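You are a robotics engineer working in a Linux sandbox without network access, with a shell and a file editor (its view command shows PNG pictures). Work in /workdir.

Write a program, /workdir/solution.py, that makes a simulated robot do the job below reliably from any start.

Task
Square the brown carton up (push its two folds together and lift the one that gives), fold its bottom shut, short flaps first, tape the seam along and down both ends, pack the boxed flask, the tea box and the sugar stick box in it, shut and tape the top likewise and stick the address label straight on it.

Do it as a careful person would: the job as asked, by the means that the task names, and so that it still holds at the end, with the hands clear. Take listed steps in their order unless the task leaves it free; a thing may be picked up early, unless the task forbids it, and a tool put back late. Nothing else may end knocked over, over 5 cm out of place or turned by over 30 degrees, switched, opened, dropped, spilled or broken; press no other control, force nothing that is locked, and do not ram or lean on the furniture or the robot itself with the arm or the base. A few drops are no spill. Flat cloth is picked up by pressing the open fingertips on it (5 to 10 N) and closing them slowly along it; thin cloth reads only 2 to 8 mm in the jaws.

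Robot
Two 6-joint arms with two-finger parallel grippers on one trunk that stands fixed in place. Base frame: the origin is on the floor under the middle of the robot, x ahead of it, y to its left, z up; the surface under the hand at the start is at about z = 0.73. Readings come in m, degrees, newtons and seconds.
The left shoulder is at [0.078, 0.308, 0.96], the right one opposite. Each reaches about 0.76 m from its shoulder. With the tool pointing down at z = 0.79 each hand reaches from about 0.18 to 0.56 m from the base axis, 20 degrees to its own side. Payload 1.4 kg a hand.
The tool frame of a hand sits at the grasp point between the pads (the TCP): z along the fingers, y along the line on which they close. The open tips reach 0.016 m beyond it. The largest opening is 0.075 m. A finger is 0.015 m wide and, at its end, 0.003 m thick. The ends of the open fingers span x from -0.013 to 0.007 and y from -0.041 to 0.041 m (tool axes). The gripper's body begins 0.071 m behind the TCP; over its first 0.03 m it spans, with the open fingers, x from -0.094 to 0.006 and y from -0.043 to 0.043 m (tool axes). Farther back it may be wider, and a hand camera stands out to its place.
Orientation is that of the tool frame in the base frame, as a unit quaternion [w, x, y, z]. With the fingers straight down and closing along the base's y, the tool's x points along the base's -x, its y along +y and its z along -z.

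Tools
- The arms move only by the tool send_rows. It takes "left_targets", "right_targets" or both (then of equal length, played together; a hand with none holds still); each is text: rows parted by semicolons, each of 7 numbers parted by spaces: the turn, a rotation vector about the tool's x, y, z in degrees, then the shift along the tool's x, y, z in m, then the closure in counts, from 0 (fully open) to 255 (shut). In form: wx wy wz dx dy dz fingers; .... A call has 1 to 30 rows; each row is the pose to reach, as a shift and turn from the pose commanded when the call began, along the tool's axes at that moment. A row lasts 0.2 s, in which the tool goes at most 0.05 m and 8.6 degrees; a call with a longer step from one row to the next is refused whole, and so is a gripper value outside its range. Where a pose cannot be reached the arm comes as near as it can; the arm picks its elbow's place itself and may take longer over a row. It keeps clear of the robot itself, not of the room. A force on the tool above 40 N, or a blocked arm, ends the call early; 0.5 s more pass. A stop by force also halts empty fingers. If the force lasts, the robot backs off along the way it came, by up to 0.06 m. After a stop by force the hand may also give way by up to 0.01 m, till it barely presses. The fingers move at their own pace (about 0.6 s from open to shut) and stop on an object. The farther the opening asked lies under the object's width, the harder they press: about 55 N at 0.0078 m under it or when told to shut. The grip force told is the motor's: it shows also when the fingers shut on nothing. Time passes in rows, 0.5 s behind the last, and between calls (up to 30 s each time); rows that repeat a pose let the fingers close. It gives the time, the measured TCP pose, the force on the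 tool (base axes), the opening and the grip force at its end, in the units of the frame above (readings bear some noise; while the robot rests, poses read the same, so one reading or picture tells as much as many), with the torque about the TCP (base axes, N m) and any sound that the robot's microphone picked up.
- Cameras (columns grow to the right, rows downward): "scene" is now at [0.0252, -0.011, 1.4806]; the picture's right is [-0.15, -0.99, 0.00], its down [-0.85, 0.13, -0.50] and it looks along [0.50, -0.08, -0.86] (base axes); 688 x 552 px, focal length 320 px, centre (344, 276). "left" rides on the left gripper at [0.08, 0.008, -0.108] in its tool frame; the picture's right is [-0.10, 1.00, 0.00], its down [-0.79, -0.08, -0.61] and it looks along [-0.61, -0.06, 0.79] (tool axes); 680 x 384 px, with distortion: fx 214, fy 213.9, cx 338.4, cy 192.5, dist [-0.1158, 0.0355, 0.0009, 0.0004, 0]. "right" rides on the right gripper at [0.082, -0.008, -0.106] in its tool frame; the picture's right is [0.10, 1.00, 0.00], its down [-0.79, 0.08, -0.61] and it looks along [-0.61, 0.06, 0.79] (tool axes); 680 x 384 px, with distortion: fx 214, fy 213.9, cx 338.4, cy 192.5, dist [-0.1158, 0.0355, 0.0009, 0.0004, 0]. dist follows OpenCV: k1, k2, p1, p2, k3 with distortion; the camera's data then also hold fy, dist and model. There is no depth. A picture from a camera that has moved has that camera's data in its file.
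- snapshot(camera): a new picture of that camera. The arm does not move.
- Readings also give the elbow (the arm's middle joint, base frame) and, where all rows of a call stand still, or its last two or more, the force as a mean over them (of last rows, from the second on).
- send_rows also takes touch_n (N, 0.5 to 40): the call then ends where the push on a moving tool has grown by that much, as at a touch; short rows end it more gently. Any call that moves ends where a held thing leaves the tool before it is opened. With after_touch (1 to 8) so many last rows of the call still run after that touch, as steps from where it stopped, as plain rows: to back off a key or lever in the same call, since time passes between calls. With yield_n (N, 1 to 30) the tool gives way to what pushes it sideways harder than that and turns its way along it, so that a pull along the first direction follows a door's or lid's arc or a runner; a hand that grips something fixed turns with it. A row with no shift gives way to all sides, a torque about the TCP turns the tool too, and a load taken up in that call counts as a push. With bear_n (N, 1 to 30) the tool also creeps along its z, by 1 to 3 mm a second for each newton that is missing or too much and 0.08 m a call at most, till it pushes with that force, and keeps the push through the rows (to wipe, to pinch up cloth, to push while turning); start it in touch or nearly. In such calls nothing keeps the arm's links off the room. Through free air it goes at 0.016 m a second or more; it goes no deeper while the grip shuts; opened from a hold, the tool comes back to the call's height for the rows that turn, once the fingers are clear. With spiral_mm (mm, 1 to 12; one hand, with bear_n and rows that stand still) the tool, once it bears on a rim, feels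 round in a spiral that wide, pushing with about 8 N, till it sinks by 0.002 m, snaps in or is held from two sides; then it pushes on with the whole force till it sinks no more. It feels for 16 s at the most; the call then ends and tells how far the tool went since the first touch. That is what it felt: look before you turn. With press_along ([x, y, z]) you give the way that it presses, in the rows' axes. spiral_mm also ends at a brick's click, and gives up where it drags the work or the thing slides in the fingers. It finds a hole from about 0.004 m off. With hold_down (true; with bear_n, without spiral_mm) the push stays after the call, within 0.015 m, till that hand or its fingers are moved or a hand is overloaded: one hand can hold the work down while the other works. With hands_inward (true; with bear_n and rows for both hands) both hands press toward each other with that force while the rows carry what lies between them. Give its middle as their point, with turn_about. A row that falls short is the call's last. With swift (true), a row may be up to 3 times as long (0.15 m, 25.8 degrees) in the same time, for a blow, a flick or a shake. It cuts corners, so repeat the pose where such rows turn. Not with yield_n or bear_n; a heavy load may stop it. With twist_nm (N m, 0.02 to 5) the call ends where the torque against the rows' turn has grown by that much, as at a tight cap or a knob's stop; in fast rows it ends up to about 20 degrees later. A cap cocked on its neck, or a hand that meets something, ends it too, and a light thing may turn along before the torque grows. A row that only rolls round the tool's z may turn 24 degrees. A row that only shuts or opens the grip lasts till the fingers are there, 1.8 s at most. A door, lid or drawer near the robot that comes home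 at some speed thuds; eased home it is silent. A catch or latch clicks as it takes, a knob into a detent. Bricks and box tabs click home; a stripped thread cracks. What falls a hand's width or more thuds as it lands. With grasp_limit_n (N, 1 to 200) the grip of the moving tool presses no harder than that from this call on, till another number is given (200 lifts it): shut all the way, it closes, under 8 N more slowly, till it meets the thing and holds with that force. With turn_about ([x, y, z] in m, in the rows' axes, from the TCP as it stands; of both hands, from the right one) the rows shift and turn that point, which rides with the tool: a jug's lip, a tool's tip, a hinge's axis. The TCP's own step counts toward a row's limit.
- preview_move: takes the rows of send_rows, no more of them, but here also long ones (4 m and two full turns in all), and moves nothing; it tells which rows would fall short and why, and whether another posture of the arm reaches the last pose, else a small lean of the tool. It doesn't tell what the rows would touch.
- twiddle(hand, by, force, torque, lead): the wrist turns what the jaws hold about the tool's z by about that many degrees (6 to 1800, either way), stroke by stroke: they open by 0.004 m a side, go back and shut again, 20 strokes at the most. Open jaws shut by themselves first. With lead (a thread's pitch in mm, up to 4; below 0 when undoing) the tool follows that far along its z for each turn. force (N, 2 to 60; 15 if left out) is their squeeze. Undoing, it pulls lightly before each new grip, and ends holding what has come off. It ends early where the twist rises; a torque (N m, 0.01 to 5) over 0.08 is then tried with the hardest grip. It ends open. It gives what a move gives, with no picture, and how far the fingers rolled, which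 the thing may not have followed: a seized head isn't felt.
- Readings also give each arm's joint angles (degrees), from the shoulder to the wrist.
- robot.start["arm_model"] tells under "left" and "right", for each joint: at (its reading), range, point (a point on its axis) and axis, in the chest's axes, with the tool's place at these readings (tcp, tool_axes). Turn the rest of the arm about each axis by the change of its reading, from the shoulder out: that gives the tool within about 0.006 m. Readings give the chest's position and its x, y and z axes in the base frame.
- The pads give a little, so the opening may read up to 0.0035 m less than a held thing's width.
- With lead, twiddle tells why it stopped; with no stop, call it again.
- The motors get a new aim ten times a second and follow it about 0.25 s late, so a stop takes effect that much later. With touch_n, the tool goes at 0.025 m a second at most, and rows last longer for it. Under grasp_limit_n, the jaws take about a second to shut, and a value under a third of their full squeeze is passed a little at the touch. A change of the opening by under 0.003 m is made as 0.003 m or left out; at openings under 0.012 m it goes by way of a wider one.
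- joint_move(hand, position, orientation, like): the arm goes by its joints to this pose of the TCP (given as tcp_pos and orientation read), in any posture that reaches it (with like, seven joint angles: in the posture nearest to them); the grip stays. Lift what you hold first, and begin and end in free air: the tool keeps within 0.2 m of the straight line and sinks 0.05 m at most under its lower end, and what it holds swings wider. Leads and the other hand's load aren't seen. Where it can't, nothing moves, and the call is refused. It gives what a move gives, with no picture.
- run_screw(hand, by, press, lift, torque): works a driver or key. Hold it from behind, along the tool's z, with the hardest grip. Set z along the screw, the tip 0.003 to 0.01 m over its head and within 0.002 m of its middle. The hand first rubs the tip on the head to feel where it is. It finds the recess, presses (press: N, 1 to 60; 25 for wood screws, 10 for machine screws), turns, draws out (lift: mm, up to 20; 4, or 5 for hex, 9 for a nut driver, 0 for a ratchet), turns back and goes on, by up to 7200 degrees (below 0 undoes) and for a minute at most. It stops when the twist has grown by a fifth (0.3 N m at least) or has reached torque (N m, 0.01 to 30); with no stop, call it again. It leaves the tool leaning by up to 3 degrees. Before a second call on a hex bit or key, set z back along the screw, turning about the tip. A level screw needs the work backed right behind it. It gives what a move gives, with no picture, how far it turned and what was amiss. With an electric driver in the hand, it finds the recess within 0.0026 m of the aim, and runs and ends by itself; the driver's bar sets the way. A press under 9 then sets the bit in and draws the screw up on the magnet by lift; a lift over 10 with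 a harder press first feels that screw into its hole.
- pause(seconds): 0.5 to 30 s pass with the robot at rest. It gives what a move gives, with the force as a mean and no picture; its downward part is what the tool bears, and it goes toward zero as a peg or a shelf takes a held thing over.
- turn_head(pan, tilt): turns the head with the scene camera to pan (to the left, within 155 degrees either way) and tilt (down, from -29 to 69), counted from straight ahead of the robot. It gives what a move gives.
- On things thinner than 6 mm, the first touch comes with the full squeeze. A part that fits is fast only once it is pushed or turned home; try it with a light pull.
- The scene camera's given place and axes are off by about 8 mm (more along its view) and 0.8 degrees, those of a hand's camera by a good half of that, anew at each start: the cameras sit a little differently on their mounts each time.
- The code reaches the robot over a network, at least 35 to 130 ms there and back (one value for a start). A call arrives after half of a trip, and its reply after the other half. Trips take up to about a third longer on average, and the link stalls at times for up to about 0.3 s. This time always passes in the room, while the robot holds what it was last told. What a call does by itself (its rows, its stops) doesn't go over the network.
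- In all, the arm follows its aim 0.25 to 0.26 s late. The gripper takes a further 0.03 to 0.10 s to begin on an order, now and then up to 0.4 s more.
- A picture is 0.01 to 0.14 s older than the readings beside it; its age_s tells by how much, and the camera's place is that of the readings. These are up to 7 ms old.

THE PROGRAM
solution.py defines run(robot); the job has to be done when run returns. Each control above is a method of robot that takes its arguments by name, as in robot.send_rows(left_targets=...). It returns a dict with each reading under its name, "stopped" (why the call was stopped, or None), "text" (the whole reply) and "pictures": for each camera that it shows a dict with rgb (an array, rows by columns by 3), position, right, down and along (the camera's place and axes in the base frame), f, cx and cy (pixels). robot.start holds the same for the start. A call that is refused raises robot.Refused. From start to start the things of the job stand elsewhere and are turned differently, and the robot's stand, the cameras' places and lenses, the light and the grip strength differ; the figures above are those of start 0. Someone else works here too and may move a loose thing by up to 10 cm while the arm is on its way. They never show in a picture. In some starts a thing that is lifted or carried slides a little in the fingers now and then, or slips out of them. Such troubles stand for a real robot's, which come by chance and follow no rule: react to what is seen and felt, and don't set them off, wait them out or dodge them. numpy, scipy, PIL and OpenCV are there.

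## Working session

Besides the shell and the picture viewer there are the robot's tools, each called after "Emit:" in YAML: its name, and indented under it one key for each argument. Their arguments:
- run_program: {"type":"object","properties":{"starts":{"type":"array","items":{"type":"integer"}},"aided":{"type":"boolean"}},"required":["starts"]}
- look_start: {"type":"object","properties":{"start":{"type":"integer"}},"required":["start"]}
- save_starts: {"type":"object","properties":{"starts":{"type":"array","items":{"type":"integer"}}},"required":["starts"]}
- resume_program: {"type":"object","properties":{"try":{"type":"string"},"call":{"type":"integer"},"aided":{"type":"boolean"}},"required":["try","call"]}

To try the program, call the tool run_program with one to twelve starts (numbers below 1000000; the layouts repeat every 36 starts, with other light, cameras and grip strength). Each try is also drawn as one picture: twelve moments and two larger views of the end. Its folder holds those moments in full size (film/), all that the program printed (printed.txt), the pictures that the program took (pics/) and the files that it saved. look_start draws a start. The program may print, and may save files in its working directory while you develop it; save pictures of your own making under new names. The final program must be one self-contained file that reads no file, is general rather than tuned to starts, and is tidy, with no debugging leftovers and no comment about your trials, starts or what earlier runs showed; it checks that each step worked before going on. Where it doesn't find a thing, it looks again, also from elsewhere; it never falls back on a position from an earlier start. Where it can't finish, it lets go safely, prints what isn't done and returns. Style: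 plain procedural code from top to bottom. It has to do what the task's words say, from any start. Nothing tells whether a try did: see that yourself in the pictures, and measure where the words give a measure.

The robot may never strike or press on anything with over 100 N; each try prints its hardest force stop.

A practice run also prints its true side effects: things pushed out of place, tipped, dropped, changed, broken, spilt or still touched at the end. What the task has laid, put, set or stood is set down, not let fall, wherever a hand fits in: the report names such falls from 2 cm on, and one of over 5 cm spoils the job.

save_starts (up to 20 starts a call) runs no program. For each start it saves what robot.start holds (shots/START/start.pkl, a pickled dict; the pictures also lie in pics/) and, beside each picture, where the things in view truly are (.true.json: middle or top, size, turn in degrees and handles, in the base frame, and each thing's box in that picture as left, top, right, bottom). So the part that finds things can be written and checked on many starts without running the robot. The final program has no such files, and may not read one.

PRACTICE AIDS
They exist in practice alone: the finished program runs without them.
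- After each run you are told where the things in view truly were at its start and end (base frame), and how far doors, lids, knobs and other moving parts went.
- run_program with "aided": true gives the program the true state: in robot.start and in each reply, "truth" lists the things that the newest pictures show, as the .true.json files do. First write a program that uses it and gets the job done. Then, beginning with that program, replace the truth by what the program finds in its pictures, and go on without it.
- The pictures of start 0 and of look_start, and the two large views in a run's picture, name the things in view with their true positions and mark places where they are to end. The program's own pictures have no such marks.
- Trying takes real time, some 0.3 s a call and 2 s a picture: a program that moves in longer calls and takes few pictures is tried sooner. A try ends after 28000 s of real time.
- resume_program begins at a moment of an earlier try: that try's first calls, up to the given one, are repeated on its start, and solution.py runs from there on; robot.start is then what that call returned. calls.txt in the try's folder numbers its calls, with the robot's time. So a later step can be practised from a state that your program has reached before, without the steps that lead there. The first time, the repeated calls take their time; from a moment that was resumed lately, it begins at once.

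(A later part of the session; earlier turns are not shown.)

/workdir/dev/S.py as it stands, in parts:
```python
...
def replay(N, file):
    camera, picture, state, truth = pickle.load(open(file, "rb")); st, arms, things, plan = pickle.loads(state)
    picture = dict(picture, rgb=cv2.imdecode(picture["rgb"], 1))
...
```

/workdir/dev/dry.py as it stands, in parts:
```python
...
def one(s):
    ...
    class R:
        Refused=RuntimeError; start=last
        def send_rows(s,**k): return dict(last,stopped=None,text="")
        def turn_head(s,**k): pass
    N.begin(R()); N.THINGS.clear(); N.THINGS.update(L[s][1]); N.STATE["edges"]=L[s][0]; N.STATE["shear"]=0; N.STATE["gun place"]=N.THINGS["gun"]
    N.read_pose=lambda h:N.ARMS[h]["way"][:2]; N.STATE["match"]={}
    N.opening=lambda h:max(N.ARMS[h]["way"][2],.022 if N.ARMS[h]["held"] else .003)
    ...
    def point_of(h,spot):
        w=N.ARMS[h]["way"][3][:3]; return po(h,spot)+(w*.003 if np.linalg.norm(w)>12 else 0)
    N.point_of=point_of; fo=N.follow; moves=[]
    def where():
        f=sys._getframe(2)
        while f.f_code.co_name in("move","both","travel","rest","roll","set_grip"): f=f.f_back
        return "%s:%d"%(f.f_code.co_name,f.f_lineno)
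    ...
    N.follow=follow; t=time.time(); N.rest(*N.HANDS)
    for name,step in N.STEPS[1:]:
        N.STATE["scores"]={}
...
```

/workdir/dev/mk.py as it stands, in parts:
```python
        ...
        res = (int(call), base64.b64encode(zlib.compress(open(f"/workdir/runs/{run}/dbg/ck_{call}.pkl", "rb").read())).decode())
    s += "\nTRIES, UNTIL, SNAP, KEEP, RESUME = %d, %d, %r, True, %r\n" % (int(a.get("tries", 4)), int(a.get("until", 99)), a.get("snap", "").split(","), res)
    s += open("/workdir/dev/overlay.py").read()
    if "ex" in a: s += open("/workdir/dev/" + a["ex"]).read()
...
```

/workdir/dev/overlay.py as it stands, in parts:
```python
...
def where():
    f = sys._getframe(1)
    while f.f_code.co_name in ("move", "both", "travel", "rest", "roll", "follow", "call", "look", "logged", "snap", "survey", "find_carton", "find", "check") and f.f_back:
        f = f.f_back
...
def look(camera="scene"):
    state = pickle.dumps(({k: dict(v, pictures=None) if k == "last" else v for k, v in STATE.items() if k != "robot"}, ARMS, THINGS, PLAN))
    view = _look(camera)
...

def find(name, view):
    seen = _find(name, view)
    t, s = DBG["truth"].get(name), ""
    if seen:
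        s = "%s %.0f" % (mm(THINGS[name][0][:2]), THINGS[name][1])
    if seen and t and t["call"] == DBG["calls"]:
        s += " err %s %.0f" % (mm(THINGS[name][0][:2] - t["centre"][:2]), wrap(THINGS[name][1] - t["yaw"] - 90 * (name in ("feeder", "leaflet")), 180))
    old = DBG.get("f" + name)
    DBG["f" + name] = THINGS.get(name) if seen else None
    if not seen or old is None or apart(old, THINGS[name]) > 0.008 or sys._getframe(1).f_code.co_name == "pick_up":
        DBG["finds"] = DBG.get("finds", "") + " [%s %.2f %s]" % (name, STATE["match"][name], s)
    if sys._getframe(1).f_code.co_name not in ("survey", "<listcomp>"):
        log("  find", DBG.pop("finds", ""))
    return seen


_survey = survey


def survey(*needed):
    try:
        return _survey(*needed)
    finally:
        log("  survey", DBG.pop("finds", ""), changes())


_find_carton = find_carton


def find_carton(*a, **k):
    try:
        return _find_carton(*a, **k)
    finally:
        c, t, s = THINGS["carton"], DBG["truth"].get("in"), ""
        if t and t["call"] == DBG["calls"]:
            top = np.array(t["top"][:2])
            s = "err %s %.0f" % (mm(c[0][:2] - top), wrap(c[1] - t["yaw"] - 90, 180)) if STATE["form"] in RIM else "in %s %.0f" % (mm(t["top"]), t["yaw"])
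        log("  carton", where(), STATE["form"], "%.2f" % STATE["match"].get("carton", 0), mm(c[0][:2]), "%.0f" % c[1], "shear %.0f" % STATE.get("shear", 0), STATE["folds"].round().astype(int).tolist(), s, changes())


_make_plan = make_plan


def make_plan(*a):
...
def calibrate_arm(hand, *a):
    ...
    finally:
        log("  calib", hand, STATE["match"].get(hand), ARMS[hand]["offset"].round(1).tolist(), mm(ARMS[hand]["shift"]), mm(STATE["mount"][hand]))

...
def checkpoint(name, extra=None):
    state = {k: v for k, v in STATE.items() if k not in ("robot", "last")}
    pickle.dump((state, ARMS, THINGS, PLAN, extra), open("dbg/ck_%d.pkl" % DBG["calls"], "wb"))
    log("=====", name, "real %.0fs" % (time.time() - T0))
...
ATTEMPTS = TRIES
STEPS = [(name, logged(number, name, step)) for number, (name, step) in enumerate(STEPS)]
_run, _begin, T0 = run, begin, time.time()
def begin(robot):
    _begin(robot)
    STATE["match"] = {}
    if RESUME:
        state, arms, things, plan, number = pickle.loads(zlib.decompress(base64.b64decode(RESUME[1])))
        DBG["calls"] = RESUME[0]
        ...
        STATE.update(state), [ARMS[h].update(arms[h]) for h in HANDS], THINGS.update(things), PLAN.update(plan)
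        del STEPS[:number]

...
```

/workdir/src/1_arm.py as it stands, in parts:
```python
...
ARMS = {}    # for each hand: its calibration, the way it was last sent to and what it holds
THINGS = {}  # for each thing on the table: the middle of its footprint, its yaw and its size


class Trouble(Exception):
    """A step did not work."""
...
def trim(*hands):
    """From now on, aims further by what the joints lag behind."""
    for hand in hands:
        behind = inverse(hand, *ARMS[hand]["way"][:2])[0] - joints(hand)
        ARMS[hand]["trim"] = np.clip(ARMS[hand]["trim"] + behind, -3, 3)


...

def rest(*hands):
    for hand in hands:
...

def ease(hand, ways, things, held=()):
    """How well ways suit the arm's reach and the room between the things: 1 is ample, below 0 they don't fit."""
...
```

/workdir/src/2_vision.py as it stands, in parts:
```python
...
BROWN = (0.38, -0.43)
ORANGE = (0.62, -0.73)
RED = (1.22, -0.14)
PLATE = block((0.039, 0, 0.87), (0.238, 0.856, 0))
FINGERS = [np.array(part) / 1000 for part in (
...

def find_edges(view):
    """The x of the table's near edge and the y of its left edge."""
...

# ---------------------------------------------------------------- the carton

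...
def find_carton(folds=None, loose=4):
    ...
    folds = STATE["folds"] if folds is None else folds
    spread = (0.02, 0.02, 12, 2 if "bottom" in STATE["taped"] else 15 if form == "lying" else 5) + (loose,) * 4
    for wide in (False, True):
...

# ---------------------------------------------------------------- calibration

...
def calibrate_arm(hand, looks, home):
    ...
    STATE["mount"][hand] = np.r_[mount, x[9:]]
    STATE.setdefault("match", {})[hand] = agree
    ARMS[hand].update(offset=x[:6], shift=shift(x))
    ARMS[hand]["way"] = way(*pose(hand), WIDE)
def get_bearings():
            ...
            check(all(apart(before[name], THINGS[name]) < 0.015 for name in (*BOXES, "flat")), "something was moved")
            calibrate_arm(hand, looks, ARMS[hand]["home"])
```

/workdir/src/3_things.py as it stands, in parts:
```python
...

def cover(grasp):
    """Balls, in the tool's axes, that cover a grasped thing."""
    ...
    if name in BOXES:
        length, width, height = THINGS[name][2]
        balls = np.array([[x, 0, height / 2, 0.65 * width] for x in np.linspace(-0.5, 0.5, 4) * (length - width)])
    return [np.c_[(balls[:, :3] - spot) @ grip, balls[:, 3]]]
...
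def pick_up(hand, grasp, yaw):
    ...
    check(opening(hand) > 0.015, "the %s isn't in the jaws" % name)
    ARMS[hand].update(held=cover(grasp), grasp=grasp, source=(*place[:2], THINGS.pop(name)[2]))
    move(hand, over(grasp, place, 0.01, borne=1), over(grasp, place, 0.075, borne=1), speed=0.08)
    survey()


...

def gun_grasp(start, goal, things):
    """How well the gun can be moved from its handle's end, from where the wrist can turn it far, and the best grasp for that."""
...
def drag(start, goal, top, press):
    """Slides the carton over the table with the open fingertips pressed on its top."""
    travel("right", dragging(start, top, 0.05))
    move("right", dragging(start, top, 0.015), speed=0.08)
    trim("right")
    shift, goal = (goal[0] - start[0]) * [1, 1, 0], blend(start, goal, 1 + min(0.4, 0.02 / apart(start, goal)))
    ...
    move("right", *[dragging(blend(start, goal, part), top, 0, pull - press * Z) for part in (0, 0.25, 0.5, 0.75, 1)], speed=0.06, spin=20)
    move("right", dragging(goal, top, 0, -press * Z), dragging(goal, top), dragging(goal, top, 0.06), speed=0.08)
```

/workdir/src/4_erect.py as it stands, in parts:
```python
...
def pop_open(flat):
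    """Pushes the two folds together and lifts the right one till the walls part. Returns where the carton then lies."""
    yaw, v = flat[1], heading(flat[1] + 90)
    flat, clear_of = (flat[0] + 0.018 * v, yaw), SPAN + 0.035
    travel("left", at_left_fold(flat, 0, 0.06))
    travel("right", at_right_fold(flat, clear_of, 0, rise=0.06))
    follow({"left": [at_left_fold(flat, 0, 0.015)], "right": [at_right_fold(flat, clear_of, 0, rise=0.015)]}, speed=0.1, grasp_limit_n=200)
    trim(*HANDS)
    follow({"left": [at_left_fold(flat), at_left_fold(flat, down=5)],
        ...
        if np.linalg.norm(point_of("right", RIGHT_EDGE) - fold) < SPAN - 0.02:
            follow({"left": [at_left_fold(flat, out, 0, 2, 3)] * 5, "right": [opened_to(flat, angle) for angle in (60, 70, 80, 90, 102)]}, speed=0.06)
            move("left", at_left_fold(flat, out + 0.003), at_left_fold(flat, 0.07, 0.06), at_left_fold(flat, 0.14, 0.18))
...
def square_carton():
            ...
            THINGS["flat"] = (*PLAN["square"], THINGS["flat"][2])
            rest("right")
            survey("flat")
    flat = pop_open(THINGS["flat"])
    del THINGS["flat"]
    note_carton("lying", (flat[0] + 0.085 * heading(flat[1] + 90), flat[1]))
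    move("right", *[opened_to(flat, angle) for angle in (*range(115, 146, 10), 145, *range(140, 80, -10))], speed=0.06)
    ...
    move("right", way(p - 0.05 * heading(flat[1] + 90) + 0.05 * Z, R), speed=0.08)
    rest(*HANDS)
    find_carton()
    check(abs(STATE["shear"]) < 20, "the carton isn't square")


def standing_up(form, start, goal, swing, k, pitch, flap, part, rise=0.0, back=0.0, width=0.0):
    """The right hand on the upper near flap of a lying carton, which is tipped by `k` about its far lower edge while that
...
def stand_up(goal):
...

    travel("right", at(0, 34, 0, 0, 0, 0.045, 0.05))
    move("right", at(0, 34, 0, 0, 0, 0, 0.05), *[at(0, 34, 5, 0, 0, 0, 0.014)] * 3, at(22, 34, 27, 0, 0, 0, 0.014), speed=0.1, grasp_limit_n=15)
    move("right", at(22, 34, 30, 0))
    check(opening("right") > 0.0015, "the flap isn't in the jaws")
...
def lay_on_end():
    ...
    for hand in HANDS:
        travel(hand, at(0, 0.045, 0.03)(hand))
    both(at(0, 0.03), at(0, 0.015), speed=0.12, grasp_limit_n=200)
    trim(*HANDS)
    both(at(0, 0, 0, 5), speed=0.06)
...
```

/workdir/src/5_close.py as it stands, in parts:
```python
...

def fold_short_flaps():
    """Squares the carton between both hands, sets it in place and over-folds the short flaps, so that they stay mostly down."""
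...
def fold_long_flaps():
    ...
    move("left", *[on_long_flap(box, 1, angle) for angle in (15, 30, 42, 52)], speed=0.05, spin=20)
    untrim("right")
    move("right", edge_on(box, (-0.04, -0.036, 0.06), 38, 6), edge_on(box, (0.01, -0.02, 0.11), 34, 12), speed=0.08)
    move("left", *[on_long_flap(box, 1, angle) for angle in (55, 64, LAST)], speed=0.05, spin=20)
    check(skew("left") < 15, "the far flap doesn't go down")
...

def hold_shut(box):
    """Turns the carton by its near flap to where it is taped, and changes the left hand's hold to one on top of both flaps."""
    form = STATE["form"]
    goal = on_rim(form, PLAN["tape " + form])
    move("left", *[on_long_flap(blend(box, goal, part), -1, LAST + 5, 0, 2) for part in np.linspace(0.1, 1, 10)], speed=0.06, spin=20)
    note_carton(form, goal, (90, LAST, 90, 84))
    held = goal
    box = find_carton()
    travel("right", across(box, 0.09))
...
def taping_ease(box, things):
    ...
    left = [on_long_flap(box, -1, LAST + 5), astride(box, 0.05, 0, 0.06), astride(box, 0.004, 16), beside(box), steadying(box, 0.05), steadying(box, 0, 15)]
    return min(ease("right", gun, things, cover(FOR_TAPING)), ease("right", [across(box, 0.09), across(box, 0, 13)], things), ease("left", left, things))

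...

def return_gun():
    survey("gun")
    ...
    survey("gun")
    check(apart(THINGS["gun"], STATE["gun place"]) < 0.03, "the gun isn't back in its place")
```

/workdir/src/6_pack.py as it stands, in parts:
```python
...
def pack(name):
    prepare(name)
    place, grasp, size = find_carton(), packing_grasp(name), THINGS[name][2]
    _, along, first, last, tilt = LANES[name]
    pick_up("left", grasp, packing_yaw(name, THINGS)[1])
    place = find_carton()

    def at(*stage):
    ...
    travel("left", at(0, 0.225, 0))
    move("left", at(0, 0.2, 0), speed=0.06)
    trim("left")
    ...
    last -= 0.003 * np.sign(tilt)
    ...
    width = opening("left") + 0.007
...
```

View /workdir/v/a.png

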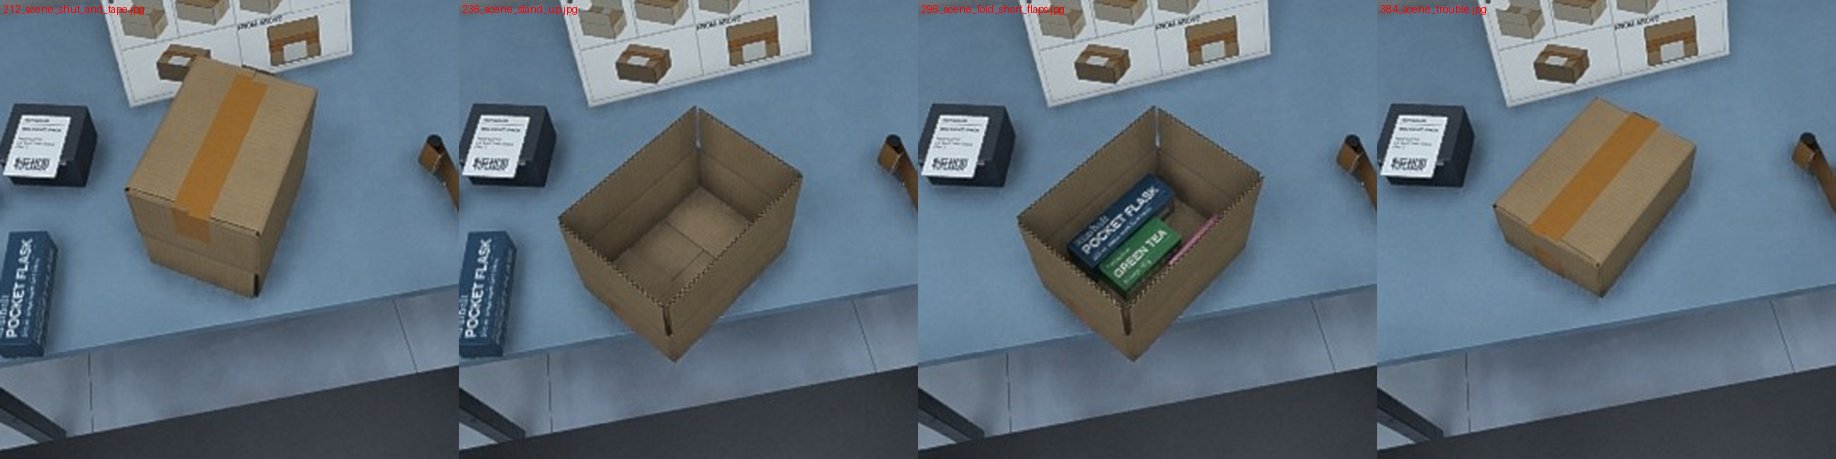

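```bash
cd /workdir
python3 - <<'EOF'
import sys; sys.path.insert(0,'dev')
from ed import sub
def between(f,a,b,new):
    s=open(f).read(); i=s.index(a); j=s.index(b,i) if b else len(s); open(f,'w').write(s[:i]+new+s[j:])

# ---- vision
between('src/2_vision.py','def find(name, view):','def find_edges','''def find(name, view):
    """Looks for a thing near where it was, then anywhere on the table, and notes its place. Returns how well it is seen, or 0."""
    parts, evidence, size, yaws = shape(name, view)
    spread = (0.02, 0.02, 12)
    x, match = None, 0
    if name in THINGS:
        centre, yaw, _ = THINGS[name]
        x, match = locate(view, lambda x: posed(parts, *x), evidence, [(*centre[:2], yaw)], spread)
    if match < 0.6:
        guesses = [(*spot, yaw) for spot in blobs(view, evidence, TABLE + size[2] / 2) for yaw in yaws]
        if guesses:
            x, match = max((x, match), locate(view, lambda x: posed(parts, *x), evidence, guesses, spread), key=lambda found: found[1])
    if match < 0.5:
        return 0
    THINGS[name] = (on_table(*x[:2]), wrap(x[2]), size)
    return match


''')
between('src/2_vision.py','def survey(*needed):','# ---------------------------------------------------------------- the carton','''def survey(*needed):
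    """Notes anew where the needed things are; where one isn't seen, looks again with the hands aside and the head turned."""
    for pan in (None, -10, 15, -35):
        if pan is not None:
            rest(*[hand for hand in HANDS if not ARMS[hand]["held"] and not ARMS[hand]["way"][3].any()])
            STATE["robot"].turn_head(pan=pan, tilt=62)
        view = look()
        needed = [name for name in needed if not find(name, view)]
        if pan is not None:
            STATE["robot"].turn_head(pan=-10, tilt=62)
        if not needed:
            return
    raise Trouble("can't find the " + " and the ".join(needed))


def glance():
    """Notes things that have clearly been moved. The arms may hide too much of them to tell more."""
    view = look()
    for name, before in list(THINGS.items()):
        if name in (*BOXES, "gun") and find(name, view) and np.linalg.norm(THINGS[name][0] - before[0]) < 0.025:
            THINGS[name] = before


''')
between('src/2_vision.py','def find_carton(','# ---------------------------------------------------------------- calibration','''def match_carton(view, form, folds, wide):
    """How well the carton is seen in this form, near where it was or anywhere, and its place, shear and folds."""
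    evidence, shears = np.where(STATE["drawings"], np.nan, tinted(view, BROWN)), (0, -35, -65) if form == "lying" else (0,)
    guesses = [(*THINGS["carton"][0][:2], THINGS["carton"][1], 0, *folds)] if "carton" in THINGS else []
    if wide:
        guesses += [(*(spot - 0.085 * sin(shear) * heading(yaw + 90)[:2]), yaw, shear, *folds) for shear in shears for yaw in range(-60, 91, 30)
                    for spot in blobs(view, evidence, TABLE + 0.1, 1)]
    if not guesses:
        return 0, form, None
    spread = (0.02, 0.02, 12, 2 if "bottom taped" in DONE else 15 if form == "lying" else 5, 4, 4, 4, 4)
    x, match = locate(view, lambda x: posed(carton_parts(form, x[3], x[4:]), *x[:3]), evidence, guesses, spread)
    x[2] = wrap(x[2], 180) if form in LYING else wrap(x[2] - 30, 180) + 30
    return match, form, x


def accept_carton(match, form, x):
    check(match > 0.65, "the carton isn't seen")
    note_carton(form, (x[:2], x[2]), x[4:])
    STATE["shear"] = x[3]
    return on_rim(form, THINGS["carton"])


def find_carton(folds=None):
    """Looks for the carton, whose flaps should stand at `folds`, where it should be and then anywhere.
    Returns the middle of its rim (of its footprint while it lies) and its yaw."""
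    folds = STATE["folds"] if folds is None else folds
    found = match_carton(look(), STATE["form"], folds, False)
    if found[0] < 0.72:
        found = match_carton(look(), STATE["form"], folds, True)
    return accept_carton(*found)


def confirm_carton():
    """Makes sure that the carton is still where it was when the hands set out."""
    before, folds = THINGS["carton"], STATE["folds"]
    check(apart(before, find_carton()) < 0.02, "the carton was moved")
    note_carton(STATE["form"], before, folds)


def sprung_back():
    """The angles at which the upper flaps stand when they are let go."""
    return np.array(SHUT) if STATE["sealed"] else np.maximum(0.58 * (STATE["bent"] - 12.6), 0)


def recognise_carton():
    """Finds out how the carton stands after it was tipped, or after something went wrong."""
    forms = {"lying": OPEN, "bottom up": sprung_back()}
    if "bottom taped" in DONE:
        forms = {"upright": sprung_back()} if DONE & set(BOXES) else {"bottom up": SHUT, "on end": OPEN, "upright": OPEN}
    view = look()
    found = max((match_carton(view, form, folds, True) for form, folds in forms.items()), key=lambda found: found[0])
    if STATE["form"] in ("flat", "lying") and (found[1] == "lying" and found[2][3] < -80 or found[0] < 0.65) and find("flat", view):
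        THINGS.pop("carton", None)
        STATE["form"] = "flat"
    else:
        accept_carton(*found)
        THINGS.pop("flat", None)


''')
sub('src/2_vision.py','''    STATE.setdefault("match", {})[hand] = agree
''','')
sub('src/2_vision.py','''ORANGE = (0.62, -0.73)
RED = (1.22, -0.14)
''','')
sub('src/2_vision.py','''            calibrate_arm(hand, looks, ARMS[hand]["home"])
''','''            calibrate_arm(hand, looks, ARMS[hand]["home"])
    DONE.add("bearings")
''')
sub('src/1_arm.py','''its yaw and its size
''','''its yaw and its size
PLAN = {}    # for each stage of the job: the place on the table at which the arms can do it
DONE = set()
''')
sub('src/8_plan.py','''PLAN = {}  # for each stage of the job, the place on the table at which the arms can do it


''','')

# ---- things
sub('src/3_things.py','''speed=0.08)
    survey()


def vacant''','''speed=0.08)
    glance()


def vacant''')
sub('src/3_things.py','''    survey()
    check(vacant''','''    glance()
    check(vacant''')
sub('src/3_things.py','''    ARMS[hand].update(held=cover(grasp), grasp=grasp, source=(*place[:2], THINGS.pop(name)[2]))
''','''    length, width, height = THINGS.pop(name)[2]
    if name in BOXES and abs(opening(hand) + 0.001 - height) < abs(opening(hand) + 0.001 - width):
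        width, height = height, width
    ARMS[hand].update(held=cover(grasp, (length, width, height)), grasp=grasp, source=(*place[:2], (length, width, height)))
''')
sub('src/3_things.py','def cover(grasp):','def cover(grasp, size=None):')
sub('src/3_things.py','length, width, height = THINGS[name][2]\n        balls','length, width, height = size\n        balls')
sub('src/3_things.py','''def gun_grasp(''','''def put_back(hand):
    """Sets down what a hand holds where it came from, or on the nearest free spot."""
    centre, yaw, size = ARMS[hand]["source"]
    spots = [(centre + distance * heading(angle), yaw) for distance in (0, 0.03, 0.06, 0.09, 0.12) for angle in range(0, 360, 45)]
    free = [spot for spot in spots if vacant(spot, size) and grasp_ease(hand, ARMS[hand]["grasp"], spot, obstacles()) > 0]
    put_down(hand, (free + spots)[0])


def let_go(hand):
    """Sets down what a hand holds, or opens it, and draws it back."""
    untrim(hand)
    if ARMS[hand]["held"] and opening(hand) > 0.015:
        put_back(hand)
    else:
        (p, R), width = pose(hand), min(opening(hand) + 0.015, WIDE)
        ARMS[hand]["held"] = []
        move(hand, *[way(p, R, width)] * 3, way(p - 0.06 * R[:, 2] + 0.02 * Z, R, width), speed=0.08)


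def gun_grasp(''')
sub('src/3_things.py','''    travel("right", dragging(start, top, 0.05))
''','''    travel("right", dragging(start, top, 0.05))
    confirm_carton()
''')
sub('src/2_vision.py','''    before, folds = THINGS["carton"], STATE["folds"]
    check(apart(before, find_carton()) < 0.02, "the carton was moved")
    note_carton(STATE["form"], before, folds)
''','''    name, folds = "flat" if "flat" in THINGS else "carton", STATE["folds"]
    before = THINGS[name]
    seen = find(name, look()) if name == "flat" else find_carton()
    check(seen and apart(before, THINGS[name]) < 0.02, "the carton was moved")
    THINGS[name], STATE["folds"] = before, folds
''')
sub('src/1_arm.py','''    for hand in hands:
        if np.linalg.norm(pose(hand)[0] - resting(hand)[0]) > 0.03:
            travel''','''    for hand in hands:
        if not at_rest(hand):
            check(not ARMS[hand]["held"], "the %s hand isn't free" % hand)
            travel''')
sub('src/1_arm.py','''def rest(*hands):''','''def at_rest(hand):
    return np.linalg.norm(pose(hand)[0] - resting(hand)[0]) < 0.03


def rest(*hands):''')
sub('src/1_arm.py','''def ease(hand''','''def arms_apart(left, right):
    """How far the arms keep from each other in the postures that they are sent to for these ways."""
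    bodies = []
    for hand, (p, R, width, wrench) in zip(HANDS, (left, right)):
        q = inverse(hand, p, R)[0]
        bodies.append(body(hand, q + wind_up(hand, q, wrench), width, ()))
    (middles, radii), (others, sizes) = bodies
    return (np.linalg.norm(middles[:, None] - others, axis=-1) - radii[:, None] - sizes).min()


def ease(hand''')

# ---- erect
sub('src/4_erect.py','''    travel("right", at_right_fold(flat, clear_of, 0, rise=0.06))
''','''    travel("right", at_right_fold(flat, clear_of, 0, rise=0.06))
    confirm_carton()
''')
between('src/4_erect.py','            follow({"left": [at_left_fold(flat, out, 0, 2, 3)] * 5','def standing_up','''            return flat, out
    follow({"left": [at_left_fold(flat, out, 0, 2, 4)] * 3, "right": [at_right_fold(flat, SPAN, tilt, 7) for tilt in (20, 10, 0)]}, speed=0.1)
    raise Trouble("the folds don't give")


def over_fold(flat, out, first):
    """Leads the lifted fold on from the angle `first` to well past square, so that it springs back to about square."""
    angles = np.linspace(first, 102, 6)
    follow({"left": [at_left_fold(flat, out, 0, 2, 3)] * 6, "right": [opened_to(flat, angle) for angle in angles]}, speed=0.06)
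    move("left", at_left_fold(flat, out + 0.003), at_left_fold(flat, 0.07, 0.06), at_left_fold(flat, 0.14, 0.18))
    THINGS.pop("flat", None)
    note_carton("lying", (flat[0] + 0.085 * heading(flat[1] + 90), flat[1]))
    move("right", *[opened_to(flat, angle) for angle in (*range(115, 146, 10), 145, *range(140, 80, -10))], speed=0.06)
    p, R = pose("right")
    move("right", way(p - 0.05 * heading(flat[1] + 90) + 0.05 * Z, R), speed=0.08)
    rest(*HANDS)
    recognise_carton()


def square_carton():
    if STATE["form"] == "lying":
        (centre, yaw), angle = find_carton(), max(80 + STATE["shear"], 5)
        flat = (centre - 0.0815 * heading(yaw + 90), yaw)
        travel("left", at_left_fold(flat, 0.008, 0.04))
        travel("right", opened_to((flat[0] - 0.03 * heading(yaw + 90) + 0.03 * Z, yaw), angle))
        move("left", at_left_fold(flat, 0.008), at_left_fold(flat, 0.008, down=3), speed=0.05)
        move("right", opened_to((flat[0] - 0.03 * heading(yaw + 90), yaw), angle), speed=0.06)
        over_fold(flat, 0.003, angle)
        return
    prepare("flat")
    for _ in range(3):
        if apart(THINGS["flat"], PLAN["square"]) > 0.014:
            drag(THINGS["flat"], PLAN["square"], 0.012, 5)
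            THINGS["flat"] = (*PLAN["square"], THINGS["flat"][2])
            rest("right")
            survey("flat")
    over_fold(*pop_open(THINGS["flat"]), 60)


''')
sub('src/4_erect.py','Returns where the carton then lies."""','''
    Returns where the carton then lies, and how far out the left hand stands."""''')
sub('src/4_erect.py','walls part. \n','walls part.\n')
sub('src/4_erect.py','''    travel("right", at(0, 34, 0, 0, 0, 0.045, 0.05))
''','''    travel("right", at(0, 34, 0, 0, 0, 0.045, 0.05))
    confirm_carton()
''')
sub('src/4_erect.py','''    rest("right")
    find_carton()


def stand_bottom_up''','''    rest("right")
    recognise_carton()


def stand_bottom_up''')
sub('src/4_erect.py','''        travel(hand, at(0, 0.045, 0.03)(hand))
''','''        travel(hand, at(0, 0.045, 0.03)(hand))
    confirm_carton()
''')
sub('src/4_erect.py','''    rest(*HANDS)
    find_carton()


def stand_upright''','''    rest(*HANDS)
    recognise_carton()


def stand_upright''')

# ---- close
between('src/5_close.py','def fold_short_flaps():','def hold_shut','''def bend(flaps, angle):
    """Notes how far flaps, by their numbers, have been folded at the most."""
    STATE["bent"][flaps] = np.maximum(STATE["bent"][flaps], angle)


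def square_by_short_flaps(box, goal):
    """Pulls the carton square between both hands and sets it in place."""
    def pinch(box, *stage):
        return lambda hand: on_short_flap(hand, box, *stage)

    for hand in HANDS:
        travel(hand, pinch(box, 0.125, 0.06)(hand))
    confirm_carton()
    both(pinch(box, 0.11, 0.06), pinch(box, 0.055, 0.06), speed=0.08)
    both(pinch(box, 0.055, 0), grasp_limit_n=15)
    check(all(opening(hand) > 0.0015 for hand in HANDS), "a short flap isn't in the jaws")
    both(*[pinch(blend(box, goal, part), 0.057, 0, 3) for part in (0.25, 0.5, 0.75, 1)], speed=0.07, spin=25)
    note_carton(STATE["form"], goal)
    both(pinch(goal, 0.057, 0), pinch(goal, 0.057, 0.04), pinch(goal, 0.057, 0.04), pinch(goal, 0.105, 0.04), speed=0.08)


def fold_short_flaps():
    """Folds the short flaps past level, so that they stay mostly down."""
    form, box = STATE["form"], find_carton()

    def fold(*stage):
        return lambda hand: behind_short_flap(hand, box, *stage)

    if not STATE["bent"].any():
        square_by_short_flaps(box, on_rim(form, PLAN["shut " + form]))
        box = on_rim(form, PLAN["shut " + form])
    else:
        for hand in HANDS:
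            travel(hand, fold(0, 0.115, 0, 0.02)(hand))
    both(fold(0, 0.115, 0, 0.02), fold(0, 0.072, 0, 0.02), speed=0.1)
    bend([0, 2], 90)
    both(*[fold(angle, 0.068, 3) for angle in (0, 15, 30)], fold(45, 0.068, 3.5), fold(60, 0.063, 4), fold(75, 0.056, 5), fold(90, 0.052, 5), speed=0.06)
    both(fold(125 if form == "bottom up" else 115, 0.054, 7), speed=0.05)
    check(all(lag(hand)[2] < 0.025 for hand in HANDS), "a short flap doesn't go down")
    bend([0, 2], 118)
    both(fold(90, 0.052, 2), fold(60, 0.06), fold(18, 0.13), speed=0.08)
    note_carton(form, box, sprung_back())


def roll_long_flap(box, side, angles, out=0.0):
    move("left", *[on_long_flap(box, side, angle, 0, 2 if side < 0 and angle < 50 else 4, out=out) for angle in angles], speed=0.05, spin=20)
    bend([2 + side], angles[-1] - skew("left"))
    check(skew("left") < 15, "a long flap doesn't go down")


def fold_long_flaps():
    """Rolls the far flap over the short ones while the right hand holds these down, then the near one. The left hand keeps hold of that."""
    form, box, (_, near, _, far) = STATE["form"], find_carton(), sprung_back()
    travel("left", on_long_flap(box, 1, far, 0.06, 0, 0, 0.06, 0.03))
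    travel("right", edge_on(box, (-0.058, -0.02, 0.12), 38, 15) if near < 15 else edge_on(box, (0.01, -0.02, 0.12), 34, 12))
    confirm_carton()
    if near < 15:
        move("right", edge_on(box, (-0.05, -0.03, 0.08), 42, 6), edge_on(box, (-0.05, -0.036, 0.06), 46, 3), speed=0.08, grasp_limit_n=200)
        trim("right")
        move("right", edge_on(box, (-0.066, -0.036, 0.045), 48, 3), edge_on(box, (-0.066, -0.036, 0.01), 40, 3, 3),
             edge_on(box, (-0.058, -0.036, -0.016), 38, 3, 5), speed=0.05)
        check(lag("right")[2] < 0.015, "the short flaps don't go down")
    move("left", on_long_flap(box, 1, far, 0.06, 0, 0, 0.05, 0.01), on_long_flap(box, 1, far, 0.06, 0, 0), speed=0.06)
    move("left", on_long_flap(box, 1, far, 0, 0, 0), grasp_limit_n=50)
    check(opening("left") > 0.0012, "the far flap isn't in the jaws")
    roll_long_flap(box, 1, np.linspace(far, 52, 5)[1:])
    untrim("right")
    if near < 15:
        move("right", edge_on(box, (-0.04, -0.036, 0.06), 38, 6), edge_on(box, (0.01, -0.02, 0.11), 34, 12), speed=0.08)
    roll_long_flap(box, 1, (55, 64, LAST))
    move("right", on_far_flap(box, 0.1), on_far_flap(box, 0.04), speed=0.1)
    follow({"right": [on_far_flap(box, 0.022), on_far_flap(box, 0.016, 7)],
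            "left": [on_long_flap(box, 1, LAST), on_long_flap(box, 1, LAST, 0, 1, 0.1)]}, speed=0.05)
    move("left", *[on_long_flap(box, 1, LAST, 0.014, 0, 0, out) for out in (0, 0, 0.06)], speed=0.08)
    move("right", on_far_flap(box, 0.006, 8), speed=0.05)
    bend([3], 90)
    box = find_carton((90, near, 90, 86))
    move("left", on_long_flap(box, 1, 0, 0.06, 0, 0, 0.06, 0.02), on_long_flap(box, -1, near, 0.06, 0, 0, 0.06, 0.01),
         on_long_flap(box, -1, near, 0.06, 0, 0, -0.005), speed=0.1)
    move("left", on_long_flap(box, -1, near, 0, 0, 0, -0.005), grasp_limit_n=50)
    check(opening("left") > 0.0012, "the near flap isn't in the jaws")
    roll_long_flap(box, -1, np.linspace(near, LAST, 7)[1:], -0.005)
    move("right", on_far_flap(box, 0.03, 2), edge_on(box, (0.1, 0, 0.13), 20, 25), speed=0.08)
    note_carton(form, box, (90, LAST, 90, 84))
    return box


''')
sub('src/5_close.py','''    goal = on_rim(form, PLAN["tape " + form])
    move("left", *[on_long_flap(blend(box, goal, part), -1, LAST + 5, 0, 2) for part in np.linspace(0.1, 1, 10)], speed=0.06, spin=20)
    note_carton(form, goal, (90, LAST, 90, 84))
    held = goal
''','''    goal = on_rim(form, PLAN["tape " + form])
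    held = blend(box, goal, 1.07 if form == "upright" else 1)
    move("left", *[on_long_flap(blend(box, held, part), -1, LAST + 5, 0, 2) for part in np.linspace(0.1, 1, 10)], speed=0.06, spin=20)
    note_carton(form, goal, (90, LAST, 90, 84))
''')
sub('src/5_close.py','''    untrim("right")
    move("right", across(box, 0.06), speed=0.1)
''','''    bend([1], 90)
    untrim("right")
    move("right", across(box, 0.06), speed=0.1)
''')
between('src/5_close.py','    return min(ease("right", gun, things, cover(FOR_TAPING))','def return_gun','''    between = min(arms_apart(steadying(box, 0, 15), rolling(box, *stage)) for stage in ((0.1, 0.012, 42, 1, 6), (0.14, 0.01, 45, 1, 5)))
    return min(ease("right", gun, things, cover(FOR_TAPING)), ease("right", [across(box, 0.09), across(box, 0, 13)], things),
               ease("left", left, things), (between - 0.02) / 0.03)


def roll(box, *stages, speed=0.05):
    """Takes the roller through stages and steers it back toward the seam. Tells whether tape was heard to unwind."""
    move("right", *[rolling(box, *stage, aside=STATE["aside"]) for stage in stages], speed=speed)
    STATE["aside"] = np.clip(STATE["aside"] - 0.6 * roller_on(box)[1], -0.015, 0.015)
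    return "rip" in str(STATE["last"].get("heard"))


def start_strip(box):
    """Takes the gun and rolls it up the first end wall, while the left hand keeps the flaps shut. Returns where the roller met that wall."""
    for _ in range(4):
        try:
            pick_up("right", FOR_TAPING, THINGS["gun"][1])
            travel("right", rolling(box, -0.17, -0.04, 0))
            move("right", rolling(box, -0.155, -0.06, 0), speed=0.06)
            trim("right")
            STATE["aside"] = 0.0
            move("left", astride(box, 0.004, 16, 0, 2))
            heard = [roll(box, (-WALL, -0.06, 0), (-WALL, -0.06, 0, 6), speed=0.04)]
            wall = roller_on(box)[0]
            heard.append(roll(box, (wall, -0.025, 2, 6, -1.5), speed=0.04))
            if any(heard) or STATE["sealed"]:
                return wall
            roll(box, (-WALL, -0.04, 0), (-0.17, -0.04, 0))
            raise Trouble("the tape doesn't take hold")
        except Trouble as trouble:
            print("starting the strip:", trouble)
            move("left", astride(box, 0.004, 15))
            let_go("right")
            rest("right")
            ready_gun()
    raise Trouble("the strip can't be started")


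def mount_edge(box, wall):
    """Pushes the roller up the first wall till it slips over the edge, and sets it on the flaps."""
    for up in np.arange(-0.005, 0.04, 0.005):
        roll(box, (wall, up, 5, 5, -1.5), speed=0.04)
        if roller_on(box)[0] > wall + 0.014:
            break
    along, _, up = roller_on(box)
    along = max(along - 0.004, wall + 0.024)
    roll(box, (along, up, 8, 1, 1), (along, 0.012, 8, 0.5, 7), speed=0.06)
    return along


def run_strip(box, wall):
    """Rolls the strip on along the seam and down the other end wall, and cuts it."""
    along = mount_edge(box, wall)
    while along > wall - 0.01 and roller_on(box)[0] > wall + 0.02:
        along -= 0.006
        roll(box, (along, 0.012, 8, 0, 6))
    if roller_on(box)[2] < -0.005:
        roll(box, (wall, -0.025, 5), (wall, -0.025, 5, 5))
        mount_edge(box, wall)
    roll(box, (-0.06, 0.012, 8, 1, 6))
    roll(box, (-0.02, 0.012, 10, 1, 7))
    check(roller_on(box)[2] > -0.012, "the roller isn't on the seam")
    move("left", astride(box, 0.004), astride(box, 0.04, 0, 0.02), beside(box), speed=0.1)
    for along, tilt in ((0.02, 20), (0.06, 32), (0.1, 42)):
        STATE["sealed"] |= roll(box, (along, 0.012, tilt, 1, 6), speed=0.06)
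    move("left", steadying(box, 0.05), steadying(box, 0.01), speed=0.1)
    move("left", steadying(box, 0, 15), speed=0.08)
    while along < 0.17 and roller_on(box)[2] > -0.005:
        along += 0.01
        roll(box, (along, 0.01, 45, 1, 5))
    if roller_on(box)[2] <= -0.005:
        roll(box, (0.138, -0.025, 45), (WALL, -0.025, 45, -6))
        roll(box, (WALL, -0.008, 45, -6), speed=0.04)
        roll(box, (WALL, -0.06, 45, -6, 1), speed=0.04)
        roll(box, (WALL, -0.06, 25, -6), speed=0.04)
        roll(box, (0.145, -0.055, 27), (0.16, -0.03, 25), speed=0.06)
    roll(box, (0.16, 0.04, 15), speed=0.06)
    untrim("right")
    move("left", steadying(box, 0), steadying(box, 0.04), beside(box), speed=0.1)


def bare_length(view, box, path):
    """How much of a path over the carton, given along the seam and up from the rim at every 2 mm, shows bare card."""
    points = box[0] + np.array([along * heading(box[1] + 90) + up * Z for along, up in path])
    warmth = (view["colour"][..., :2] @ BROWN) / np.dot(BROWN, BROWN)
    seam, *sides = [map_coordinates(warmth, project(view, points + aside * heading(box[1])).T[::-1], order=1) for aside in (0, -0.045, 0.045)]
    return 0.002 * ((np.min([seam, *sides], axis=0) > 0.7) & (seam < np.mean(sides, axis=0) + 0.2)).sum()


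def before_first_wall(box):
    return way(box[0] + turn(Z, box[1]) @ [-0.1, -0.2, 0.03], tool(box[1] + 15, 50), WIDE)


def missing_tape():
    """How much of the seam and of the end walls' upper part is seen without tape."""
    box, down = find_carton(SHUT), np.arange(0, -0.04, -0.002)
    missing = bare_length(look(), box, [(along, 0.004) for along in np.arange(-0.135, 0.1235, 0.002)] + [(0.1235, up) for up in down])
    travel("right", before_first_wall(box))
    missing += bare_length(look("right"), box, [(-0.1235, up) for up in down])
    rest("right")
    return missing


def ready_gun():
    """Lays the gun so that it can be taken with the hand's camera toward its nose."""
    survey("gun")
    for _ in range(3):
        if grasp_ease("right", FOR_TAPING, THINGS["gun"], obstacles("gun")) < 0.3 or apart(THINGS["gun"], PLAN["gun"]) > 0.08:
            shift_gun(PLAN["gun"])
            rest("right")
            survey("gun")


def hold_sealed():
    """Sets the left hand on flaps that a strip with gaps already holds."""
    form = STATE["form"]
    box = slide_to(PLAN["tape " + form])
    travel("left", astride(box, 0.04))
    move("left", astride(box, 0.004), astride(box, 0.004, 15), speed=0.06)
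    return find_carton(SHUT)


def shut_and_tape(end):
    prepare("gun")
    ready_gun()
    if STATE["bent"].max() < 100:
        fold_short_flaps()
    box = hold_sealed() if STATE["sealed"] else hold_shut(fold_long_flaps())
    run_strip(box, start_strip(box))
    put_down("right", PLAN["gun"])
    rest(*HANDS)
    STATE["strips"] += 1
    missing = missing_tape()
    check(missing < 0.009 * STATE["strips"], "the tape has a gap")
    DONE.add(end + " taped")
    if end == "bottom":
        STATE.update(bent=np.zeros(4), sealed=False, strips=0)


''')
sub('src/5_close.py','''"the gun isn't back in its place")
''','''"the gun isn't back in its place")
    DONE.add("gun back")
''')
sub('src/3_things.py','''dragging(goal, top, 0.06), speed=0.08)
''','''dragging(goal, top, 0.06), speed=0.08)


def slide_to(goal):
    """Slides the shut carton to a place, unless it is near enough, and returns how it then stands."""
    box = find_carton(SHUT)
    for _ in range(3):
        if apart(box, goal) > 0.02:
            drag(box, goal, RIM[STATE["form"]] + 0.004, 8)
            note_carton(STATE["form"], goal, SHUT)
            rest("right")
            box = find_carton(SHUT)
    return box
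''')
# ---- pack
sub('src/6_pack.py','''    place, grasp, size = find_carton(), packing_grasp(name), THINGS[name][2]
    _, along, first, last, tilt = LANES[name]
    pick_up("left", grasp, packing_yaw(name, THINGS)[1])
    place = find_carton()
''','''    if name in DONE:
        return
    grasp, (_, along, first, last, tilt) = packing_grasp(name), LANES[name]
    pick_up("left", grasp, packing_yaw(name, THINGS)[1])
    place, size = find_carton(), ARMS["left"]["source"][2]
''')
sub('src/6_pack.py','''    move("left", at(0, 0.2, 0), speed=0.06)
''','''    confirm_carton()
    move("left", at(0, 0.2, 0), speed=0.06)
''')
between('src/6_pack.py','''    move("left", at(0, 0.13, 0)''',None,'''    try:
        move("left", at(0, 0.13, 0), at(first / 2, 0.09, tilt / 2), at(first, 0.06, tilt), speed=0.08)
        move("left", at(first, 0.008, tilt), at(last, 0.005, tilt), speed=0.05)
        last -= 0.003 * np.sign(tilt)
        move("left", at(last, -0.004, tilt, 0, 0), speed=0.04)
        check(lag("left")[2] < 0.032, "the %s doesn't get down into the carton" % name)
        width = opening("left") + 0.007
        ARMS["left"]["held"] = []
        DONE.add(name)
        move("left", *[at(last, 0, tilt, width, 0)] * 3, at(last - 0.04 * sin(tilt), 0.04, tilt, width, 0), speed=0.05)
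    finally:
        width = 0.0 if ARMS["left"]["held"] else 0.04
        move("left", at(0, 0.1, 0, width, 0), at(0, 0.22, 0, width, 0), speed=0.12)
    rest("left")


''')
# ---- label
sub('src/7_label.py','''    box = find_carton(SHUT)
    if apart(box, PLAN["label"]) > 0.025:
        drag(box, PLAN["label"], 0.109, 8)
        note_carton("upright", PLAN["label"], SHUT)
        rest("right")
        box = find_carton(SHUT)
''','''    box = slide_to(PLAN["label"])
''')
sub('src/7_label.py','''    STATE.setdefault("match", {})["label"] = match
''','')
sub('src/7_label.py','''"the label isn't seen straight on the carton")
''','''"the label isn't seen straight on the carton")
    DONE.add("label")
''')
# ---- plan
s=open('src/8_plan.py').read().replace('"bottom" in STATE["taped"]','"bottom taped" in DONE').replace('"top" in STATE["taped"]','"top taped" in DONE'); open('src/8_plan.py','w').write(s)
sub('src/8_plan.py','0.45, -0.13, 55, (0, -6, 6, 12, 20)','0.46, -0.13, 60, (0, -5, 7, 14)')
sub('src/8_plan.py','''    survey(*needed, *[name for name in BOXES if name not in STATE["packed"]])
    if "carton" in THINGS:
        find_carton()
''','''    if "carton" in THINGS:
        find_carton()
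    survey(*needed, *[name for name in BOXES if name not in DONE])
    for name in BOXES:
        if name in THINGS and STATE["form"] == "upright" and gap((THINGS[name][0], 0, (0, 0)), THINGS["carton"]) < 0:
            del THINGS[name]
            DONE.add(name)
''')
sub('src/8_plan.py','''        survey(*needed)
''','''        survey(*[name for name in needed if name not in DONE])
''')
open('src/9_run.py','w').write('''# ---------------------------------------------------------------- the job

STEPS = [("find the things", get_bearings, lambda: "bearings" in DONE),
         ("square the carton", square_carton, lambda: STATE["form"] != "flat" and (STATE["form"] != "lying" or STATE["shear"] > -22)),
         ("stand it bottom up", stand_bottom_up, lambda: STATE["form"] not in ("flat", "lying")),
         ("shut and tape the bottom", lambda: shut_and_tape("bottom"), lambda: "bottom taped" in DONE),
         ("lay it on its end", lay_on_end, lambda: STATE["form"] in ("on end", "upright")),
         ("stand it upright", stand_upright, lambda: STATE["form"] == "upright"),
         ("pack the flask", lambda: pack("flask"), lambda: "flask" in DONE),
         ("pack the tea", lambda: pack("tea"), lambda: "tea" in DONE),
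         ("pack the sugar", lambda: pack("sugar"), lambda: "sugar" in DONE),
         ("shut and tape the top", lambda: shut_and_tape("top"), lambda: "top taped" in DONE),
         ("put the gun back", return_gun, lambda: "gun back" in DONE),
         ("stick the label on", stick_label, lambda: "label" in DONE)]
ATTEMPTS = 6


def begin(robot):
    for record in (STATE, THINGS, PLAN, DONE):
        record.clear()
    STATE.update({"robot": robot, "last": robot.start, "table colour": {}, "mount": {camera: np.zeros(6) for camera in ("scene", *HANDS)},
                  "form": "flat", "folds": OPEN, "bent": np.zeros(4), "sealed": False, "strips": 0})
    THINGS.update(unseen=(on_table(0.6, -0.2), 0, (0.8, 1.4, 0.08)), leaflet=(on_table(0.7, -0.2), 0, (0.2, 0.8, 0.27)))
    for hand in HANDS:
        ARMS[hand] = {"offset": np.zeros(6), "shift": np.zeros(3), "trim": np.zeros(6), "held": [], "aim": read_pose(hand), "adrift": False}
        ARMS[hand].update(way=way(*read_pose(hand), WIDE), home=joints(hand))


def stand_back():
    """Frees both hands and takes them aside."""
    for action in (let_go, rest, let_go, rest):
        for hand in HANDS:
            try:
                if not at_rest(hand):
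                    action(hand)
            except (Trouble, STATE["robot"].Refused) as trouble:
                print("Drawing the %s hand back: %s." % (hand, trouble))


def run(robot):
    begin(robot)
    attempts, upset = {name: 0 for name, _, _ in STEPS}, False
    while True:
        to_do = [(name, step) for name, step, done in STEPS if not done()]
        if not to_do:
            print("The carton is packed, taped and labelled.")
            return
        name, step = to_do[0]
        if attempts[name] == ATTEMPTS:
            print("Not done: %s." % ", ".join(name for name, _ in to_do))
            return
        try:
            if upset and "bearings" in DONE:
                recognise_carton()
            else:
                step()
                attempts[name] += 1
            upset = False
        except (Trouble, robot.Refused) as trouble:
            print("Trying to %s: %s." % (name, trouble))
            attempts[name] += 1
            upset = True
            stand_back()
''')
# ---- overlay
f='dev/overlay.py'
sub(f,'''STATE["match"][name], s)''','''seen, s)''')
between(f,'_find_carton = find_carton','_make_plan =','''_accept_carton, _match_carton, _bare_length, _find_label = accept_carton, match_carton, bare_length, find_label


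def match_carton(view, form, folds, wide):
    found = _match_carton(view, form, folds, wide)
    if wide:
        DBG["wide"] = DBG.get("wide", "") + " %s:%.2f" % (form, found[0])
    return found


def accept_carton(match, form, x):
    try:
        return _accept_carton(match, form, x)
    finally:
        t, s = DBG["truth"].get("in"), ""
        if t and t["call"] == DBG["calls"] and form in RIM:
            s = "err %s %.0f" % (mm(x[:2] - t["top"][:2]), wrap(x[2] - t["yaw"] - 90, 180))
        log("  carton", where(), form, "%.2f" % match, mm(x[:2]), "%.0f" % x[2], "sh%.0f" % x[3], s, DBG.pop("wide", ""), changes())


def bare_length(*a):
    length = _bare_length(*a)
    log("  BARE", mm(length))
    return length


def find_label(*a):
    label, match = _find_label(*a)
    t = DBG["truth"].get("label")
    log("  LABEL %.2f" % match, mm(label[0][:2]), "%.0f" % label[1], "true %s %.0f" % (mm(t["centre"]), t["yaw"]) if t else "")
    return label, match


''')
sub(f,'"find_carton", "find", "check")','"find_carton", "find", "check", "accept_carton", "glance", "__getattr__")')
sub(f,'STATE["match"].get(hand), ','')
sub(f,'''    STATE["match"] = {}
''','')
sub(f,'pickle.dump((state, ARMS, THINGS, PLAN, extra)','pickle.dump((state, ARMS, THINGS, PLAN, DONE)')
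sub(f,'''        del STEPS[:number]''','''        DONE.update(done)''')
sub(f,'plan, number = pickle','plan, done = pickle')
sub(f,'''STEPS = [(name, logged(number, name, step)) for number, (name, step) in enumerate(STEPS)]''','''STEPS = [(name, logged(number, name, step), done) for number, (name, step, done) in enumerate(STEPS)]''')
sub(f,'''if k != "robot"}, ARMS, THINGS, PLAN))''','''if k != "robot"}, ARMS, THINGS, PLAN, DONE))''')
sub('dev/S.py','st, arms, things, plan = pickle.loads(state)','st, arms, things, plan, *done = pickle.loads(state); N.DONE.clear(); N.DONE.update(*done)')
sub('dev/mk.py','a.get("tries", 4)','a.get("tries", 6)')
sub('dev/lg.py','SHORT|','SHORT|BARE|LABEL|')
sub('dev/dry.py','N.STATE["match"]={}','N.DONE.add("bearings"); N.confirm_carton=N.glance=N.recognise_carton=lambda:None; N.bare_length=lambda *a:0; N.settle=lambda h:None')
sub('dev/dry.py','for name,step in N.STEPS[1:]:','for name,step,_ in N.STEPS[1:]:')
sub('dev/dry.py','text="")','text="",heard="rip")')
sub('dev/dry.py','return po(h,spot)+(w*.003 if np.linalg.norm(w)>12 else 0)','''return po(h,spot)+(w*.003 if np.linalg.norm(w)>12 else 0)
    ro=N.roller_on
    def roller_on(box):
        a,s,u=ro(box); return a+.03*(a<-.13 and u>-.006),s,u-.03*(a>.125)
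    N.roller_on=roller_on''')
EOF
python3 dev/mk.py && python3 -m pyflakes solution.py 2>&1 | head; cd dev; export OMP_NUM_THREADS=1 OPENBLAS_NUM_THREADS=1; python3 dry.py 22 2 0 19 2>&1 | cut -c1-700
```

```text
python3.13: No module named pyflakes
22 17s tLsLfLgRgRgRgR plan tab4 pa3 sq(40 -14 5) sh(43 -12 5) ta(48 -6 60) on(43 -10 0) pa(40 -5 35); lab 0.8 missing_tape:1540 rreach -21
2 16s sLfLtLgRgRgRgR plan gu4 tab4 pa0 sq(44 -24 0) sh(43 -12 5) ta(48 -6 60) on(43 -10 0) pa(42 -3 35); lab 0.8 missing_tape:1540 rreach -21
0 15s sLfLtLgRgRgRgR plan tab3 pa0 sq(39 -24 5) sh(43 -12 5) ta(48 -8 60) on(43 -10 0) pa(40 -5 35); lab 0.8 missing_tape:1540 rreach -25
19 23s sLfLtLgRgRgRgR plan tau5 tab-1 ond-1 pa-2 sq(39 -26 5) sh(43 -12 5) ta(46 -10 55) on(43 -10 0) pa(40 -5 35); lab 0.7 pick_up:942 lhits flask 0; run_strip:1508 lreach 0; lay_on_end:1213 rtrunk -20
```

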